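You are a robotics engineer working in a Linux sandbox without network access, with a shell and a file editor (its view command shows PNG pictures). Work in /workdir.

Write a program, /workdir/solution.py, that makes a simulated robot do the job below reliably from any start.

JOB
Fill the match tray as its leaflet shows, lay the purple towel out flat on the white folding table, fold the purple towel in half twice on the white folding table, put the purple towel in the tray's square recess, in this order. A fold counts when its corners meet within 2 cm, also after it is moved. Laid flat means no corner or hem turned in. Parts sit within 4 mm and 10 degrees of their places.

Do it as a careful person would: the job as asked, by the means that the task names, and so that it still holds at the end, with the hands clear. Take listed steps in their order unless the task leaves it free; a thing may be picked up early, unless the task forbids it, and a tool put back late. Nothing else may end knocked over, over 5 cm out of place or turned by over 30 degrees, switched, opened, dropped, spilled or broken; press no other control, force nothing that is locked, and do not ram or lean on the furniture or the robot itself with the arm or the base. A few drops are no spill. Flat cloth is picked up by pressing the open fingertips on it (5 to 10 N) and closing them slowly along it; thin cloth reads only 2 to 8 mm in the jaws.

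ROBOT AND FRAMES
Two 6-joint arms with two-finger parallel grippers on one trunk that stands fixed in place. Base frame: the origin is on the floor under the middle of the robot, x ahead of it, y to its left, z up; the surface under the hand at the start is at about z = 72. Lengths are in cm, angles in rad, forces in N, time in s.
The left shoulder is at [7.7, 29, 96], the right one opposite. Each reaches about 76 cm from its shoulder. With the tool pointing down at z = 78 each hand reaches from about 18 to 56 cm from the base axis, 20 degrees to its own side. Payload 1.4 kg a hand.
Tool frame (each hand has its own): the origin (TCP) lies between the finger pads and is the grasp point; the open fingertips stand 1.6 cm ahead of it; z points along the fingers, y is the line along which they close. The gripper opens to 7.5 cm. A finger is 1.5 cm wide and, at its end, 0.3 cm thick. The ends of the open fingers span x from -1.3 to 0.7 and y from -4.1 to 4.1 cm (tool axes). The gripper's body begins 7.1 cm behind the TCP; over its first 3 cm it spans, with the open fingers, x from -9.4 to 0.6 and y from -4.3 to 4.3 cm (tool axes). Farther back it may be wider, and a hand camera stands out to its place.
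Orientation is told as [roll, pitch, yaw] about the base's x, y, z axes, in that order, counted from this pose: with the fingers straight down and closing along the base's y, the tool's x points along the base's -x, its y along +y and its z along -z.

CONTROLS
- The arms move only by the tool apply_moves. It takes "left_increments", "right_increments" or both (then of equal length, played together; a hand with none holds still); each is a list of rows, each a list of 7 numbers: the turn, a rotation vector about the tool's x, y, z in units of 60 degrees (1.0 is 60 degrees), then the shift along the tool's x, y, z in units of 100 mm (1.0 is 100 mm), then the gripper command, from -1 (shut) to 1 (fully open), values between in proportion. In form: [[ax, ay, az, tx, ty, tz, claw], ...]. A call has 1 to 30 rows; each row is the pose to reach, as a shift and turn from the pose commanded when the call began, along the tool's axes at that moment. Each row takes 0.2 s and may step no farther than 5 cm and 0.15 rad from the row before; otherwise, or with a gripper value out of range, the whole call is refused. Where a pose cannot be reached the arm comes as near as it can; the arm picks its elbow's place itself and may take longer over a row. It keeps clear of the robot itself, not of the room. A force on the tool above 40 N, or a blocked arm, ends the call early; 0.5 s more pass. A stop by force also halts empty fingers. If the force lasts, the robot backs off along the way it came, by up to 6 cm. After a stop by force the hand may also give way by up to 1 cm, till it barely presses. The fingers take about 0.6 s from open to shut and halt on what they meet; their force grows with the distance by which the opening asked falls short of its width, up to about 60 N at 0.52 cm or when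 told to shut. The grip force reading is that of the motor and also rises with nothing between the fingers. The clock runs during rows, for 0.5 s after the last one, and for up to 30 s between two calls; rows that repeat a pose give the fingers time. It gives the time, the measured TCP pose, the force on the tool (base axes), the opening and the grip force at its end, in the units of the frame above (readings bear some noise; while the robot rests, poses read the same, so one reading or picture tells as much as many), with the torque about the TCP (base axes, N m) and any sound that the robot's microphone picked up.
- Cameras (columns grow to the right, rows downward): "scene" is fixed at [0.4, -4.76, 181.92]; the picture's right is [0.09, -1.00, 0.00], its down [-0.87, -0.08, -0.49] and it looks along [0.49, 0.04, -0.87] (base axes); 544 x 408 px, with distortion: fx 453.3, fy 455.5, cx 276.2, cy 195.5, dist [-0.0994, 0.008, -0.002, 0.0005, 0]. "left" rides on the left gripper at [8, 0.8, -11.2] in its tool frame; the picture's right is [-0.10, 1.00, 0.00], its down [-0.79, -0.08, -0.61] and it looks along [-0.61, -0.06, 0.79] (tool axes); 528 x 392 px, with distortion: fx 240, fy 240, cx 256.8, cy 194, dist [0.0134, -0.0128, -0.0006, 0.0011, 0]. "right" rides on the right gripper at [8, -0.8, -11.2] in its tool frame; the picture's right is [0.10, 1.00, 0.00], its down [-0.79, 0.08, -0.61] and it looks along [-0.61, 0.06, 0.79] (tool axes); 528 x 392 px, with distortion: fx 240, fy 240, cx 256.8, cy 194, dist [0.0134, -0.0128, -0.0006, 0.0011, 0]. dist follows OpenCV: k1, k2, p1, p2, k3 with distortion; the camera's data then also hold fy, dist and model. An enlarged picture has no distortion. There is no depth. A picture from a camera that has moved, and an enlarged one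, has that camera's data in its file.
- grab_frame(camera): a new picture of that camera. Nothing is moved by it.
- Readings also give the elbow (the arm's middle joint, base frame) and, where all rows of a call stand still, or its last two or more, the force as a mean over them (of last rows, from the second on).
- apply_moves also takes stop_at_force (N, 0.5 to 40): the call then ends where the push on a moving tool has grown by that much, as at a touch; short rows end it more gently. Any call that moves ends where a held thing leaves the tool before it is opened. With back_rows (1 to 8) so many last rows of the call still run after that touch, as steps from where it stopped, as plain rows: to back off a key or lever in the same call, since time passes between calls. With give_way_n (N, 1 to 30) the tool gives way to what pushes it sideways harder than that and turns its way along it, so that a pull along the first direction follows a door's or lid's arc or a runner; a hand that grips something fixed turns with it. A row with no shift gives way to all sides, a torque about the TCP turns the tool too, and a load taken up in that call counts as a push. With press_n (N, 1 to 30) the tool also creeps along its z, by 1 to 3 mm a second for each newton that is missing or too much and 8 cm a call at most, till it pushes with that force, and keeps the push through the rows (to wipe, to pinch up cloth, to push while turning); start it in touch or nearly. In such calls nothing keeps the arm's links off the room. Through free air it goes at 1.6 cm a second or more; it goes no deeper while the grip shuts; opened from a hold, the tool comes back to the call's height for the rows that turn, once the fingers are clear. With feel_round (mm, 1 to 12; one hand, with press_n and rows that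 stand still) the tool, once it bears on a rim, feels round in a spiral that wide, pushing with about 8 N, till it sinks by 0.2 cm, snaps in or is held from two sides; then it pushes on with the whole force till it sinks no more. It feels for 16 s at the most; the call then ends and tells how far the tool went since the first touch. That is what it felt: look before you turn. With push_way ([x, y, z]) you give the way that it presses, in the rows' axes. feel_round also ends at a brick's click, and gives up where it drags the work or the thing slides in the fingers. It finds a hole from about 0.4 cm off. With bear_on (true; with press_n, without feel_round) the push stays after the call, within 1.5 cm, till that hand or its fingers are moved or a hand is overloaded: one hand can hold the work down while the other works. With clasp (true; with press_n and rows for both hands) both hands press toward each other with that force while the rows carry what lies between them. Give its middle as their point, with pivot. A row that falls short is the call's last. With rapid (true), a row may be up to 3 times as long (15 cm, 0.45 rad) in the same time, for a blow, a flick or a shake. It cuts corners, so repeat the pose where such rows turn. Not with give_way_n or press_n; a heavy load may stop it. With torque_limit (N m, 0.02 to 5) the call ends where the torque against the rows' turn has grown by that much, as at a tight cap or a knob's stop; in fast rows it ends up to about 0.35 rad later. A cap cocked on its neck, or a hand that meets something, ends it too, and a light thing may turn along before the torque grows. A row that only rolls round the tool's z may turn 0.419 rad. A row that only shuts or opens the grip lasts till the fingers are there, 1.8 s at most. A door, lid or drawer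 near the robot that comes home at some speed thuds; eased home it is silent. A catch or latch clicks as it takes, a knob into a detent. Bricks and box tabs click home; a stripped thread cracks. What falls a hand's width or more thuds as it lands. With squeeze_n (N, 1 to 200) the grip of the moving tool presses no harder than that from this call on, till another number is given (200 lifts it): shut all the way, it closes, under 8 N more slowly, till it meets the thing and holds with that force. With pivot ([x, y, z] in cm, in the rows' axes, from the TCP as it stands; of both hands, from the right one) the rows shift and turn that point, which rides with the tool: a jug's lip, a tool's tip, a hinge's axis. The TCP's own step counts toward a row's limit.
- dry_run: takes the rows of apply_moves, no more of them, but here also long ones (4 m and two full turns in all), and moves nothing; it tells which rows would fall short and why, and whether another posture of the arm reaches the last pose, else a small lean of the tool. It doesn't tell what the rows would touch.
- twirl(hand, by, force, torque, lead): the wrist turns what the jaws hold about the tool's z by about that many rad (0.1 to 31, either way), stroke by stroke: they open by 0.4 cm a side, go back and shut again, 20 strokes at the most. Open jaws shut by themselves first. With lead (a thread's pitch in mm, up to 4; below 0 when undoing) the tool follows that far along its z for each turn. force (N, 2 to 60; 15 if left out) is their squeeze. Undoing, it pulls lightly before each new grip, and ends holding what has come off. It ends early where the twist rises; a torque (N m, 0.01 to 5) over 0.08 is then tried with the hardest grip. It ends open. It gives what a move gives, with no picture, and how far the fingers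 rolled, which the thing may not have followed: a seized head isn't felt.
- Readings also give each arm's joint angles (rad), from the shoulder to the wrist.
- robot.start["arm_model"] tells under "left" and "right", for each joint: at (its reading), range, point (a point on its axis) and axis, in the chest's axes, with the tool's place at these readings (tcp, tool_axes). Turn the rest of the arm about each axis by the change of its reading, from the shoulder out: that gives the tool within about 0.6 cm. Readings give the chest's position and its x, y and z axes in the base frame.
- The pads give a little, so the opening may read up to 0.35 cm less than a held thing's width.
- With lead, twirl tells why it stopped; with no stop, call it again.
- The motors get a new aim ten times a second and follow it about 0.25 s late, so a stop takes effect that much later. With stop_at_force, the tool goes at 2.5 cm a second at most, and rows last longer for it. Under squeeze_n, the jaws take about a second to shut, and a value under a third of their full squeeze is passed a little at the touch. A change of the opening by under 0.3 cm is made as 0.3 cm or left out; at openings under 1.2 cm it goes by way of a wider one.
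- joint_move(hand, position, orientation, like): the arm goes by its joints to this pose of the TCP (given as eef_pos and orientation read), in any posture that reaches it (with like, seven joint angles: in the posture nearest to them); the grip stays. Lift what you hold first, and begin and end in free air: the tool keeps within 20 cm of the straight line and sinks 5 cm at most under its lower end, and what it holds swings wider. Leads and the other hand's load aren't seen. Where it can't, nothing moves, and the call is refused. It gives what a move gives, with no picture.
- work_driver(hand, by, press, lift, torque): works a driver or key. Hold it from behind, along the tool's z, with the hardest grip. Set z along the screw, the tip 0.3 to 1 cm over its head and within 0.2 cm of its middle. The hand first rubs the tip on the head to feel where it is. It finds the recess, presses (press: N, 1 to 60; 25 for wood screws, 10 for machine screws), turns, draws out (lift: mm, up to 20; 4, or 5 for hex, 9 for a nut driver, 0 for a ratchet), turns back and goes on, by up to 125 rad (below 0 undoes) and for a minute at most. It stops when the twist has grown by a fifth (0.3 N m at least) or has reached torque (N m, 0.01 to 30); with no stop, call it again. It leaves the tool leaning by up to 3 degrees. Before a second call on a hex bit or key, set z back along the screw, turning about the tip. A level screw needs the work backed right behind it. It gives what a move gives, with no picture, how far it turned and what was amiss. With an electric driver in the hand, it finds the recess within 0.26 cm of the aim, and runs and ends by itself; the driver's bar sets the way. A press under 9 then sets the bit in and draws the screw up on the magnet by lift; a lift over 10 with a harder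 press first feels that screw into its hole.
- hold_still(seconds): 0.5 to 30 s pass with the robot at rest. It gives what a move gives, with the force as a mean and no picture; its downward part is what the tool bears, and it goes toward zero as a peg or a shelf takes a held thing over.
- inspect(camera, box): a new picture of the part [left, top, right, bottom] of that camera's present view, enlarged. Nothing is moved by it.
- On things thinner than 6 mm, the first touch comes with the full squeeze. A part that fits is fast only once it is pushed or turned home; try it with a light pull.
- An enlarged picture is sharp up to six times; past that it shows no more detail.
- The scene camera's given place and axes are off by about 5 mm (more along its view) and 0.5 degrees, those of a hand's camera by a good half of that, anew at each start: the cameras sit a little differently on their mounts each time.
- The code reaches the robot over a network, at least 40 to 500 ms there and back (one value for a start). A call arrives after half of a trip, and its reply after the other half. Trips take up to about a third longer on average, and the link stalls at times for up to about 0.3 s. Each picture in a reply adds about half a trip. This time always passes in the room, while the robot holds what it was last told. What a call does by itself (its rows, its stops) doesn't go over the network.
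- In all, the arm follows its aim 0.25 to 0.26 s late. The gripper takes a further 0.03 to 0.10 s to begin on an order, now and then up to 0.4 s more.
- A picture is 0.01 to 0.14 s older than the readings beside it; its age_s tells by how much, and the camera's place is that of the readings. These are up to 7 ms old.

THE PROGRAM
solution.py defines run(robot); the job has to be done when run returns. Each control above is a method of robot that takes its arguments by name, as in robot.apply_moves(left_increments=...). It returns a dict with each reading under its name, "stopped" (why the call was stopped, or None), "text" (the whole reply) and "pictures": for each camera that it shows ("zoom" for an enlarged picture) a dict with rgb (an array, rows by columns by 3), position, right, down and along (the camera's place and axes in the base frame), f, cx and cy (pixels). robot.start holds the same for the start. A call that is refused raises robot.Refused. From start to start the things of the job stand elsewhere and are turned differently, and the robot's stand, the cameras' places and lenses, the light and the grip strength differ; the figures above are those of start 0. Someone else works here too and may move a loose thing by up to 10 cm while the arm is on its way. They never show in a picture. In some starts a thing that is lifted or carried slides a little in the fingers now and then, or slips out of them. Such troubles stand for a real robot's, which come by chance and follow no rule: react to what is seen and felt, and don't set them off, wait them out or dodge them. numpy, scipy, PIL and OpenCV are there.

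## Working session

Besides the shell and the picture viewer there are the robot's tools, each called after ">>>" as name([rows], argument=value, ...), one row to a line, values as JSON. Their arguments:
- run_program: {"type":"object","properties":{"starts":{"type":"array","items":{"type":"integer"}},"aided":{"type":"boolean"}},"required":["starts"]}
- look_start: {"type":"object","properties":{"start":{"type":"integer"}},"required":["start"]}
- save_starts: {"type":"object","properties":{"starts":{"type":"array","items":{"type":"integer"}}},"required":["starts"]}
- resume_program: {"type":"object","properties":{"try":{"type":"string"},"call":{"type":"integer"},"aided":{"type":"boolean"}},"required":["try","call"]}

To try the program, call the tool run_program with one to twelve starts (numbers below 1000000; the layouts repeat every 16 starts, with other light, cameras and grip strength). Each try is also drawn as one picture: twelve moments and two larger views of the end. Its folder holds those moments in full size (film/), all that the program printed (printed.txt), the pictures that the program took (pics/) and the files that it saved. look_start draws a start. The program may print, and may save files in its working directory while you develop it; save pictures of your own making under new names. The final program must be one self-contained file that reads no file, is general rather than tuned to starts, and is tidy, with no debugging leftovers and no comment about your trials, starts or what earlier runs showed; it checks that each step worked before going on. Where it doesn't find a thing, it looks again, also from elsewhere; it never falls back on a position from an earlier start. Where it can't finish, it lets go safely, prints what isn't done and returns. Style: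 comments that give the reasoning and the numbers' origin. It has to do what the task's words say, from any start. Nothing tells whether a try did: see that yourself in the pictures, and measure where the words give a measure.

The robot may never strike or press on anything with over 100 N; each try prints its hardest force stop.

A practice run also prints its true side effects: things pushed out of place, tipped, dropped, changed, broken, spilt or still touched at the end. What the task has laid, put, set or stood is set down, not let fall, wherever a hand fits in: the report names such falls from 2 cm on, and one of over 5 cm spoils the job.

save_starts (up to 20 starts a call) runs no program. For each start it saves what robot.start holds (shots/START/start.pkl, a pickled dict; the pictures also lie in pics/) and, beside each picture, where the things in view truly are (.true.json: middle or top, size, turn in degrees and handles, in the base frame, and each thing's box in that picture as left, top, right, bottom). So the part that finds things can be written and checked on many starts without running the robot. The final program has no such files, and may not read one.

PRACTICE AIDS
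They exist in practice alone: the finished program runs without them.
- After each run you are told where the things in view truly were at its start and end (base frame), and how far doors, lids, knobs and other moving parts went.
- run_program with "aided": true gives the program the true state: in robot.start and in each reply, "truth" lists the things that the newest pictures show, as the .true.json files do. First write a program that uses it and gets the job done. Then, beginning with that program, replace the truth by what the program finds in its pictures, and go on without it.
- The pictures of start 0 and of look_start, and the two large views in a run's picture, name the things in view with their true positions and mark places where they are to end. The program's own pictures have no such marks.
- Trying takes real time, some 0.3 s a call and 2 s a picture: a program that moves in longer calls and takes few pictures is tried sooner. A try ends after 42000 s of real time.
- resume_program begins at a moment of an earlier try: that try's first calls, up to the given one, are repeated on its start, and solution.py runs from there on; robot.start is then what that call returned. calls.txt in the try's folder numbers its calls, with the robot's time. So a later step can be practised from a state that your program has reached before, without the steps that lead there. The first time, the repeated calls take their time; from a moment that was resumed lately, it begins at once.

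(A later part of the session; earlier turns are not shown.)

```bash
cd /workdir && wc -l src/*.py && cat build.sh
```

```text
   227 src/10_base.py
   326 src/20_rig.py
   360 src/30_tray.py
   192 src/40_parts.py
   497 src/50_fill.py
   126 src/60_outline.py
   260 src/70_cloth.py
   368 src/80_towel.py
    34 src/90_main.py
   111 src/base.py
    46 src/dev.py
    87 src/dev2.py
  2634 total
#!/bin/bash
# usage: build.sh files...
cat "$@" > /workdir/solution.py
```

```bash
cd /workdir && cat src/10_base.py src/20_rig.py
```

```text
"""Fill the match tray, lay the towel flat, fold it twice and put it in the tray's recess.

Lengths are in cm and angles in rad, in the base frame. The program first calibrates both arms and all three
cameras on the empty tray. After that it finds every thing afresh before it touches it, and looks at the result
of every step.
"""
import copy
import functools
import heapq
import itertools
import math

import cv2
import numpy as np
from scipy.ndimage import gaussian_filter1d, minimum_filter1d
from scipy.optimize import least_squares
from scipy.spatial.distance import cdist
from scipy.spatial.transform import Rotation

TABLE = 72.0                        # height of the table top, as the task gives it
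UP = np.array([0.0, 0.0, 1.0])
DOWN = np.diag([-1.0, 1.0, -1.0])   # the tool's axes with the fingers straight down
SIDES = ('left', 'right')
DEG = math.pi / 180


class Trouble(Exception):
    """A step did not work out; the text says which."""


# ---------------------------------------------------------------------------------------------------- geometry

def norm(v):
    return float(np.linalg.norm(v))


def unit(v):
    return np.asarray(v, float) / max(norm(v), 1e-9)


def wrap(angle, period=2 * math.pi):
    return (angle + period / 2) % period - period / 2


def rot(vector):
    return cv2.Rodrigues(np.array(vector, float))[0]


def rotvec(matrix):
    return Rotation.from_matrix(matrix).as_rotvec()


def at(point, z):
    """The point moved to the height z."""
    return np.array([point[0], point[1], z], float)


def heading(v):
    return math.atan2(v[1], v[0])


def toward(angle):
    return np.array([math.cos(angle), math.sin(angle), 0.0])


def attitude(yaw, tilt=0.0):
    """Tool axes with the jaws level, the fingers leaning by tilt from straight down toward the heading yaw."""
    return rot([0, 0, yaw]) @ rot([0, -tilt, 0]) @ DOWN


def hand_yaw(R):
    return heading(R[:, 1]) - math.pi / 2


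# -------------------------------------------------------------------------------------------------- kinematics
# The lengths and ranges are those of robot.start["arm_model"], put into closed form: turret, shoulder, elbow,
# wrist pitch, wrist swing and roll. The TCP lies HAND_OFFSET beside the roll axis.

SHOULDER = {'left': np.array([6.0, 30.0, 96.0]), 'right': np.array([6.0, -30.0, 96.0])}
TURRET, UPPER, FORE, FORE_BEND, WRIST, HAND, HAND_OFFSET = 2.0, 26.4, 25.23, 0.2403, 7.4, 16.63, 4.4
LIMITS = np.array([[-2.5, 2.5], [-1.535, 2.059], [0.035, 3.054], [-1.535, 1.535], [-1.535, 1.535], [-2.059, 2.059]])


def solve(side, p, R):
    """The joint angles for a tool pose, and how far the arm is stretched (1 is straight)."""
    x, z = R[:, 0], R[:, 2]
    w = p - HAND_OFFSET * x - HAND * z - SHOULDER[side]
    turret = math.atan2(w[1], w[0])
    c, s = math.cos(turret), math.sin(turret)
    pitch = math.atan2(z[0] * c + z[1] * s, z[2]) % (2 * math.pi)
    swing = math.asin(max(-1.0, min(1.0, z[1] * c - z[0] * s)))
    r = w[0] * c + w[1] * s - TURRET - WRIST * math.sin(pitch)
    h = w[2] - WRIST * math.cos(pitch)
    d = math.hypot(r, h)
    bend = math.acos(max(-1.0, min(1.0, (d * d - UPPER ** 2 - FORE ** 2) / (2 * UPPER * FORE))))
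    shoulder = math.atan2(r, h) - math.atan2(FORE * math.sin(bend), UPPER + FORE * math.cos(bend))
    elbow = bend + FORE_BEND
    axis = np.array([c * math.cos(pitch), s * math.cos(pitch), -math.sin(pitch)])
    roll = math.atan2(-(axis @ R[:, 1]), axis @ x)
    return np.array([turret, shoulder, elbow, wrap(pitch - shoulder - elbow), swing, roll]), d / (UPPER + FORE)


def skeleton(side, q):
    """Shoulder, elbow, wrist, the root of the hand and the TCP as points, and the tool's axes."""
    out = toward(q[0])
    points = [SHOULDER[side] + TURRET * out]
    for length, angle in (UPPER, q[1]), (FORE, q[1] + q[2] - FORE_BEND), (WRIST, q[1] + q[2] + q[3]):
        points.append(points[-1] + length * (out * math.sin(angle) + UP * math.cos(angle)))
    R = rot([0, 0, q[0]]) @ rot([0, q[1] + q[2] + q[3], 0]) @ rot([-q[4], 0, 0]) @ rot([0, 0, q[5]])
    return np.array(points + [points[-1] + HAND * R[:, 2] + HAND_OFFSET * R[:, 0]]), R


def forward(side, q):
    points, R = skeleton(side, q)
    return points[-1], R


def ease(t):
    return 0.3 * t + 0.7 * t * t * (3 - 2 * t)


def glide(start, end, step=3.0, rows=1):
    """Rows (place, axes, opening) along the straight line between two such poses, eased at both ends.

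    step is the mean travel in a row of 0.2 s; the ease makes the fastest row 1.35 times as long.
    """
    turn = rotvec(start[1].T @ end[1])
    n = max(rows, math.ceil(norm(end[0] - start[0]) / step), math.ceil(norm(turn) / min(0.095, step / 15)))
    return [(start[0] + t * (end[0] - start[0]), start[1] @ rot(t * turn), start[2] + t * (end[2] - start[2]))
            for t in ease(np.arange(1, n + 1) / n)]


# ---------------------------------------------------------------------------------------------------- pictures

def table_white(rgb):
    """The colour of the white table in a picture, which is the largest bright grey thing in it."""
    pixels = rgb.reshape(-1, 3).astype(np.float32)
    low, high = pixels.min(1), pixels.max(1)
    return np.median(pixels[(low >= np.percentile(low, 80)) & (high - low < 0.3 * high)], 0)


def sample(image, pixels, outside=0.0):
    """The image's values at pixel positions of any shape."""
    flat = np.asarray(pixels, np.float32).reshape(-1, 2)
    count = len(flat)
    grid = np.resize(flat, (count // 1000 + 1, 1000, 2))    # remap takes no more than 32767 columns
    values = cv2.remap(image, grid[..., 0], grid[..., 1], cv2.INTER_LINEAR, borderValue=(outside,) * 3)
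    return values.reshape((-1,) + image.shape[2:])[:count].reshape(np.shape(pixels)[:-1] + image.shape[2:])


def ramp(values, low, high):
    return np.clip((values - low) / (high - low), 0, 1)


class View:
    """A picture, scaled so that the table is white (1, 1, 1), with the place c and the axes R of its camera."""

    def __init__(self, picture, white):
        self.rgb = picture['rgb'].astype(np.float32) / white
        self.size = np.array(self.rgb.shape[1::-1])
        self.c = np.array(picture['position'], float)
        u, _, v = np.linalg.svd(np.array([picture['right'], picture['down'], picture['along']], float).T)
        self.R = u @ v
        self.f = float(picture['f'])
        self.K = np.array([[self.f, 0, picture['cx']], [0, picture.get('fy', self.f), picture['cy']], [0, 0, 1.0]])
        self.dist = np.array(picture.get('dist', np.zeros(5)), float)
        self.smooth = cv2.GaussianBlur(self.rgb, (0, 0), 0.7)
        self.hsv = cv2.cvtColor(self.smooth, cv2.COLOR_RGB2HSV)
        self.hidden = np.zeros(self.rgb.shape[:2], np.uint8)    # where the robot itself is in the way

    def moved(self, change):
        """The same picture, its camera turned by change[:3] and shifted by change[3:]."""
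        other = copy.copy(self)
        other.R, other.c = rot(change[:3]) @ self.R, self.c + change[3:6]
        return other

    def project(self, points):
        q = (np.asarray(points, float) - self.c) @ self.R
        depth = np.maximum(q[..., 2], 0.5)
        x, y = q[..., 0] / depth, q[..., 1] / depth
        if self.dist.any():
            k1, k2, p1, p2, k3 = self.dist
            r2 = np.minimum(x * x + y * y, 2.2)     # outside the picture the lens polynomial folds back
            g = 1 + r2 * (k1 + r2 * (k2 + r2 * k3))
            x, y = x * g + 2 * p1 * x * y + p2 * (r2 + 2 * x * x), y * g + p1 * (r2 + 2 * y * y) + 2 * p2 * x * y
        return np.stack([self.K[0, 0] * x + self.K[0, 2], self.K[1, 1] * y + self.K[1, 2]], -1)

    def rays(self, pixels):
        pixels = np.asarray(pixels, float)
        flat = cv2.undistortPoints(pixels.reshape(-1, 1, 2).copy(), self.K, self.dist)[:, 0]
        rays = np.c_[flat, np.ones(len(flat))] @ self.R.T
        return (rays / np.linalg.norm(rays, axis=1, keepdims=True)).reshape(pixels.shape[:-1] + (3,))

    def on_plane(self, pixels, z):
        rays = self.rays(pixels)
        return self.c + rays * ((z - self.c[2]) / np.minimum(rays[..., 2], -1e-3))[..., None]

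    def shows(self, pixels, margin=3):
        return ((pixels >= margin) & (pixels <= self.size - 1 - margin)).all(-1)

    def scale(self, point):
        """Pixels per cm at a point."""
        return self.f / max((np.asarray(point) - self.c) @ self.R[:, 2], 1.0)

    def tint(self, hue, spread, saturation, value=0.15):
        """0 to 1 for each pixel: its hue is within spread of hue (degrees), and it is that vivid and bright."""
        h, s, v = cv2.split(self.hsv)
        return (ramp(abs(wrap(h - hue, 360)), spread + 2, spread - 2) * ramp(s, saturation - 0.06, saturation + 0.06)
                * ramp(v, value - 0.04, value + 0.04)).astype(np.float32)


class Chart:
    """A square grid on a level plane, to look at pictures from straight above. Rows go along x, columns along y."""

    def __init__(self, low, high, cell):
        self.low, self.cell = np.array(low[:2], float), cell
        axes = [np.arange(low[i], high[i], cell) for i in (0, 1)]
        self.xy = np.stack(np.meshgrid(*axes, indexing='ij'), -1)

    def draw(self, view, image, z, outside=0.0):
        return sample(image, view.project(np.dstack([self.xy, np.full(self.xy.shape[:2], z)])), outside)

    def pixels(self, points):
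        return ((np.asarray(points)[..., :2] - self.low) / self.cell)[..., ::-1]

    def places(self, pixels):
        return np.asarray(pixels, float)[..., ::-1] * self.cell + self.low


# ------------------------------------------------------------------------------------------------------ the rig

OPEN = 7.5
# Friction holds a joint until its command leads the reading by this much, going down and going up
# (measured with small steps of each joint; the values are kept up to date as the arm moves).
DEAD_BAND = np.array([[-4.5, -16.0, -9.0, -9.0, -9.0, -6.0], [4.5, 11.5, 7.0, 8.0, 9.0, 6.0]]) / 1000
STIFFNESS = np.array([60.0, 61.0, 60.0, 19.0, 19.0, 19.0])     # N m per rad of lead, from pressing on the table
# Against its readings each arm's mount is pitched up, and its joints sag by as much. The readings are true at one
# pose, with the fingers down and this far from the shoulder. All three were measured with pictures and touches.
MOUNT, SAG, TRUE_AT = rot([0, -1.4 * DEG, 0]), np.array([0, 1.25, 0.4, -0.4, 0, 0]) * DEG, np.array([34.0, 0.0, -2.0])
# The outline of an open finger in the tool's axes, measured on enlarged side views of the gripper:
# z, the least and the greatest x, and the thickness there.
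FINGER = np.array([[1.6, -0.45, 0.65, 0.3], [-1.0, -2.9, 0.7, 0.8], [-3.0, -4.8, 0.75, 1.5], [-4.2, -6.3, 0.8, 1.9],
                   [-5.3, -9.5, 0.8, 2.2], [-6.3, -9.5, 0.8, 2.3]])
TIP = FINGER[0, 0]


def finger_corners(opening, sign):
    return np.array([[x, sign * (opening / 2 + y), z] for z, x0, x1, thick in FINGER for x in (x0, x1)
                     for y in (0, thick)])


class Arm:
    """One arm. Its poses are true ones: the readings plus the joint offsets and the shift found by calibration."""

    def __init__(self, side, start):
        self.side = side
        self.trim(SAG, 0.0)
        self.band = DEAD_BAND.copy()
        self.opening = OPEN
        self.take(start)
        self.picture = start['pictures'][side]
        self.white = table_white(self.picture['rgb'])
        view = View(self.picture, self.white)
        p, R = self.command = forward(side, self.read)
        self.eye, self.eye_axes = self.given_eye = (view.c - p) @ R, R.T @ view.R
        self.command_known = False

    def take(self, reply):
        """Keeps a reply's readings. The tool's pose has more digits than the joint angles, so they come from it."""
        R = Rotation.from_euler('xyz', reply[self.side + '_orientation']).as_matrix() @ DOWN
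        self.read = solve(self.side, np.array(reply[self.side + '_eef_pos'], float), R)[0]
        self.gap = float(reply[self.side + '_finger_gap'])
        self.force = np.array(reply.get(self.side + '_mean force', reply[self.side + '_ft_force']), float)

    def trim(self, offset, error):
        """Sets the joints' offsets, and the shift that leaves only this error where the readings are true."""
        home = SHOULDER[self.side] + TRUE_AT
        self.offset = offset
        self.shift = home + error - MOUNT @ forward(self.side, solve(self.side, home, DOWN)[0] + offset)[0]

    def skeleton(self, read):
        points, R = skeleton(self.side, read + self.offset)
        return points @ MOUNT.T + self.shift, MOUNT @ R

    def pose_at(self, read):
        points, R = self.skeleton(read)
        return points[-1], R

    def joints(self, p, R):
        """What the joints read at a true pose, and how far the arm is stretched there."""
        q, stretch = solve(self.side, (p - self.shift) @ MOUNT, MOUNT.T @ R)
        return q - self.offset, stretch

    @property
    def pose(self):
        return (*self.pose_at(self.read), self.opening)

    def slack(self, p, R):
        """How far (rad) a pose is from the nearest joint limit or from the straight arm; below 0 it is out of reach."""
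        q, stretch = self.joints(p, R)
        return min((q - LIMITS[:, 0]).min(), (LIMITS[:, 1] - q).min(), (0.995 - stretch) * 8)

    def eased(self, p, R):
        """The axes R, with the fingers leaning outward as much more as the wrist's range and the arm's length need."""
        for _ in range(25):
            q, stretch = self.joints(p, R)
            excess = max((q[3] - LIMITS[3, 1] + 0.03) / 3, (stretch - 0.993) * 2)
            if excess < 3e-4:
                break
            R = rot(min(excess, 0.1) * toward(q[0] - math.pi / 2)) @ R
        return R

    def pushing(self, p, R, force):
        """The pose to ask for so that the tool, stopped at (p, R), pushes with this force. The joints are springs."""
        q = self.joints(p, R)[0]
        levers = np.array([self.pose_at(q + 1e-4 * joint)[0] - self.pose_at(q)[0] for joint in np.eye(6)]) / 1e-2
        return self.pose_at(q + levers @ force / STIFFNESS)

    def path(self, *stops, step=3.0, rows=1):
        """Rows from the present pose through the stops, each (place, axes) or (place, axes, opening)."""
        result = [self.pose]
        for stop in stops:
            result += glide(result[-1], (np.asarray(stop[0], float), *stop[1:], result[-1][2])[:3], step, rows)
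        return result[1:]

    def swing(self, p, R, opening=None, start=None):
        """Rows to a pose with all joints turning evenly, for long ways through free air."""
        start = start or self.pose
        q0, q1 = (self.joints(place, self.eased(place, axes))[0] for place, axes in (start[:2], (p, R)))
        coarse = [self.pose_at(q0 + t * (q1 - q0)) for t in np.linspace(0, 1, 7)]
        n = math.ceil(sum(max(norm(b[0] - a[0]) / 3.4, norm(rotvec(a[1].T @ b[1])) / 0.1)
                          for a, b in zip(coarse, coarse[1:]))) + 1
        poses = [self.pose_at(q0 + ease(t) * (q1 - q0)) for t in np.arange(1, n + 1) / n]
        floor = min(start[0][2], p[2])
        return [(at(place, max(place[2], floor)), axes, start[2] if opening is None else opening) for place, axes in poses]

    def commands(self, rows):
        """The poses to command for these rows: each joint leads by its dead band in the way that it turns."""
        low, high = self.band
        lead = np.clip(solve(self.side, *self.command)[0] - self.read, low, high)
        before, result = self.read, []
        for p, R, opening in rows:
            q = self.joints(p, self.eased(p, R))[0]
            lead = np.clip(lead + (q - before) / 0.003 * (high - low), low, high)
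            result.append((*forward(self.side, np.clip(q + lead, *(0.995 * LIMITS.T))), opening))
            before = q
        return result

    def learn(self, before):
        """After a free move, what a joint still lags behind its command is the edge of its dead band."""
        lead = solve(self.side, *self.command)[0] - self.read
        for j, moved in enumerate(self.read - before):
            edge = int(moved > 0)
            if 0.003 < abs(moved) < 0.12 and abs(lead[j] - self.band[edge, j]) < 0.008:
                self.band[edge, j] += 0.35 * (lead[j] - self.band[edge, j])

    def camera(self, p, R, view=None):
        """A view (by default a blank one) with its camera where it is when the tool has this pose."""
        view = copy.copy(view or View(self.picture, self.white))
        view.c, view.R = p + R @ self.eye, R @ self.eye_axes
        return view

    def finger_mask(self, view, grow=0.15):
        """Where the fingers and the gripper's body cover a picture of this hand, with a margin of grow cm."""
        mask = np.zeros(view.rgb.shape[:2], np.uint8)
        local = self.camera(np.zeros(3), np.eye(3), view)
        body = np.array(list(itertools.product((-9.5, 0.9), (-6.5, 6.5), (-6.0, -9.0))))
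        pieces = [finger_corners(self.gap, sign)[i:i + 8] for sign in (-1, 1) for i in range(0, 20, 4)]
        for corners in pieces + [body]:
            cv2.fillConvexPoly(mask, cv2.convexHull(np.round(local.project(corners)).astype(np.int32)), 1)
        size = 2 * round(grow * local.scale(np.zeros(3))) + 1
        return cv2.dilate(mask, np.ones((size, size), np.uint8))


class Rig:
    """The robot: two arms and three cameras."""

    def __init__(self, robot):
        self.robot = robot
        self.arms = {side: Arm(side, robot.start) for side in SIDES}
        picture = robot.start['pictures']['scene']
        self.white = table_white(picture['rgb'])
        self.scene = View(picture, self.white)

    def take(self, reply):
        for arm in self.arms.values():
            arm.take(reply)
        return reply

    def move(self, paths, touching=False, **options):
        """Plays the rows of one or both arms, {arm: rows}. Returns why it stopped early, or None."""
        count = max(len(rows) for rows in paths.values())
        tracks = {arm: [(*arm.command, arm.opening)] + arm.commands(rows + rows[-1:] * (count - len(rows)))
                  for arm, rows in paths.items()}
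        i = 1
        while i < len(next(iter(tracks.values()))):
            # The lead can make a row longer than the 5 cm and 0.15 rad allowed; such rows are halved.
            if any(norm(t[i][0] - t[i - 1][0]) > 4.9 or norm(rotvec(t[i][1].T @ t[i - 1][1])) > 0.135
                   for t in tracks.values()):
                for track in tracks.values():
                    track.insert(i, halfway(track[i - 1], track[i]))
            else:
                i += 1
        before = {arm: arm.read for arm in paths}
        done = 1
        while done < i:
            # A call ends after 30 rows, or at 1.4 rad from its start, where turn vectors begin to overstate a step.
            end = done + 1
            while end < min(i, done + 30) and all(norm(rotvec(t[done - 1][1].T @ t[end][1])) < 1.4
                                                  for t in tracks.values()):
                end += 1
            stopped = self.play({arm: track[done:end] for arm, track in tracks.items()}, touching, options)
            if stopped:
                return stopped
            done = end
        if not touching:
            for arm in paths:
                arm.learn(before[arm])
        return None

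    def play(self, tracks, touching, options):
        for arm, track in tracks.items():
            p0, R0 = arm.command
            options = {**options, arm.side + '_increments': [
                [*map(float, rotvec(R0.T @ R) / (60 * DEG)), *map(float, (p - p0) @ R0 / 10),
                 float(np.clip(2 * opening / OPEN - 1, -1, 1))] for p, R, opening in track]}
        stopped = self.take(self.robot.apply_moves(**options))['stopped']
        for arm, track in tracks.items():
            arm.command, arm.opening = track[-1][:2], track[-1][2]
            if not touching and abs(solve(arm.side, *arm.command)[0] - arm.read).max() > 0.08:
                stopped = stopped or 'fell short'
        for arm in tracks:
            if stopped:
                # The robot has changed the commanded pose by itself; it lies near the reading.
                arm.command, arm.command_known = forward(arm.side, arm.read + arm.band.mean(0)), False
        return stopped

    def renew(self, arm):
        """Makes the commanded pose known exactly, by commanding the present one outright. For free air only."""
        if not arm.command_known:
            p, R = forward(arm.side, arm.read)
            angles = Rotation.from_matrix(R @ DOWN).as_euler('xyz')
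            try:
                self.take(self.robot.joint_move(hand=arm.side, position=p.tolist(), orientation=angles.tolist()))
            except self.robot.Refused:
                return
            arm.command, arm.command_known = (p, R), True

    def settle(self, arm, p, R, within=0.15, tries=2):
        """Trims the last millimetres that friction has left."""
        for _ in range(tries):
            now = arm.pose
            if norm(now[0] - p) < within and norm(rotvec(now[1].T @ R)) < 0.02:
                break
            self.move({arm: arm.path((p, R), step=0.6, rows=2)})

    def look(self, arm=None, around=None, margin=0.0):
        """A new picture of a hand's camera, or of the scene camera; enlarged around some points if they are given."""
        name = arm.side if arm else 'scene'
        whole = arm.camera(*arm.pose[:2]) if arm else self.scene
        box = None
        if around is not None:
            pixels = np.clip(whole.project(np.reshape(around, (-1, 3))), 0, whole.size)
            grow = margin * whole.scale(np.reshape(around, (-1, 3)).mean(0))
            # Enlarging adds detail up to six times; the box gets the picture's own shape and stays inside it.
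            half = max(((np.ptp(pixels, axis=0) / 2 + grow) / whole.size).max(), 0.5 / 6) * whole.size
            if half[0] < 0.42 * whole.size[0]:
                middle = np.clip((pixels.min(0) + pixels.max(0)) / 2, half, whole.size - half)
                box = [int(round(value)) for value in (*(middle - half), *(middle + half))]
        if box:
            picture = self.robot.inspect(camera=name, box=box)['pictures']['zoom']
        else:
            picture = self.robot.grab_frame(camera=name)['pictures'][name]
        view = View(picture, arm.white if arm else self.white)
        if arm:
            # An arm may still be settling when its move has ended, so the picture's own reading counts.
            R = view.R @ arm.given_eye[1].T
            arm.read = solve(arm.side, view.c - R @ arm.given_eye[0], R)[0]
            whole = arm.camera(*arm.pose[:2], view)
        view.c, view.R = whole.c, whole.R
        view.hidden = arm.finger_mask(view) if arm else self.arms_mask(view)
        return view

    def arms_mask(self, view, postures=None):
        """Where the arms cover a scene picture, drawn as rows of balls that hold links, motors and hand cameras."""
        mask = np.zeros(view.rgb.shape[:2], np.uint8)
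        for arm, read in (postures or {arm: arm.read for arm in self.arms.values()}).items():
            points, R = arm.skeleton(read)
            tcp = points[-1]
            links = [(points[0] - 10 * UP, points[0], 4.5), (points[0], points[1], 5.0), (points[1], points[2], 6.0),
                     (points[2], points[3], 6.0), (points[3], tcp + R @ [-4.4, 0, -8], 4.0),
                     (tcp + R @ [-4.4, 0, -5], tcp + R @ [-4.4, 0, -8], 7.0), (tcp + R @ [0, 4, 1], tcp + R @ [0, -4, 1], 1.5),
                     (tcp + R @ [-4.4, 0, -12.5], tcp + R @ [8.8, 0, -12.1], 2.0)]
            for a, b, radius in links:
                beads = np.linspace(a, b, 2 + int(2 * norm(b - a) / radius))
                for bead, pixel in zip(beads, np.clip(view.project(beads), -9000, 9000).astype(int).tolist()):
                    if unit(bead - view.c) @ view.R[:, 2] > 0.4:
                        cv2.circle(mask, pixel, int(min(radius * view.scale(bead), 2000)) + 1, 1, -1)
        return mask

    def park(self, *arms, clear=None):
        """Swings arms out to their own sides; given points, to where they hide the least of the ground between them."""
        paths = {}
        for arm in arms:
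            yaws = np.array([70, 40, 5, 120] if clear is not None else [70]) * DEG * (1 if arm.side == 'left' else -1)
            poses = [(at(SHOULDER[arm.side] + 26 * toward(yaw), 97.0), attitude(yaw, 10 * DEG)) for yaw in yaws]
            if clear is not None:
                ground = np.zeros(self.scene.rgb.shape[:2], np.uint8)
                cv2.fillConvexPoly(ground, cv2.convexHull(self.scene.project(clear).astype(np.int32)), 1)
                poses.sort(key=lambda pose: round(
                    20 * (ground & self.arms_mask(self.scene, {arm: arm.joints(*pose)[0]})).sum()
                    / max(ground.sum(), 1)))
            if norm(poses[0][0] - arm.pose[0]) > 2:
                paths[arm] = self.over(arm, *poses[0])
        if paths:
            self.move(in_turns(paths)[1])

    def over(self, arm, p, R, opening=None, height=85.0):
        """Rows that rise to a height above everything on the table, swing across and come straight down to a pose."""
        def aloft(place, axes):
            stops = [place + max(0.0, height - place[2]) * way_up(axes)]
            if stops[0][0] < 32 and stops[0][2] < 92:
                stops.append(np.array([32, *stops[0][1:]]))     # the hand turns only where it can't meet the shelf
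            return stops

        start, p = arm.pose, np.asarray(p, float)
        if norm((p - start[0])[:2]) < 3 and norm(rotvec(R.T @ start[1])) < 0.2:
            return arm.path((p, R, start[2] if opening is None else opening))
        rows = arm.path(*[(stop, start[1]) for stop in aloft(*start[:2]) if norm(stop - start[0]) > 1])
        *down, top = [p] + [stop for stop in aloft(p, R) if norm(stop - p) > 0.5]
        rows += arm.swing(top, R, opening, rows[-1] if rows else None)
        for stop in reversed(down):
            rows += glide(rows[-1], (stop, R, rows[-1][2]), 2.5, 2)
        return rows

    def go(self, arm, p, R, opening=None, height=85.0):
        """Takes one arm to a pose by way of free air, after parking the other one."""
        self.park(*(other for other in self.arms.values() if other is not arm))
        self.renew(arm)
        return self.move({arm: self.over(arm, p, R, opening, height)})

    def grip(self, openings, rows=1, **options):
        """Moves only the fingers, {arm: opening}."""
        return self.play({arm: [(*arm.command, opening)] * rows for arm, opening in openings.items()}, True, options)


def way_up(R):
    """The step for each cm of rise: straight up, but out from under the shelf if the fingers lean toward the robot."""
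    return np.array([max(0.0, R[0, 2] / R[2, 2]), 0.0, 1.0])


def halfway(a, b):
    return (a[0] + b[0]) / 2, a[1] @ rot(rotvec(a[1].T @ b[1]) / 2), b[2]
```

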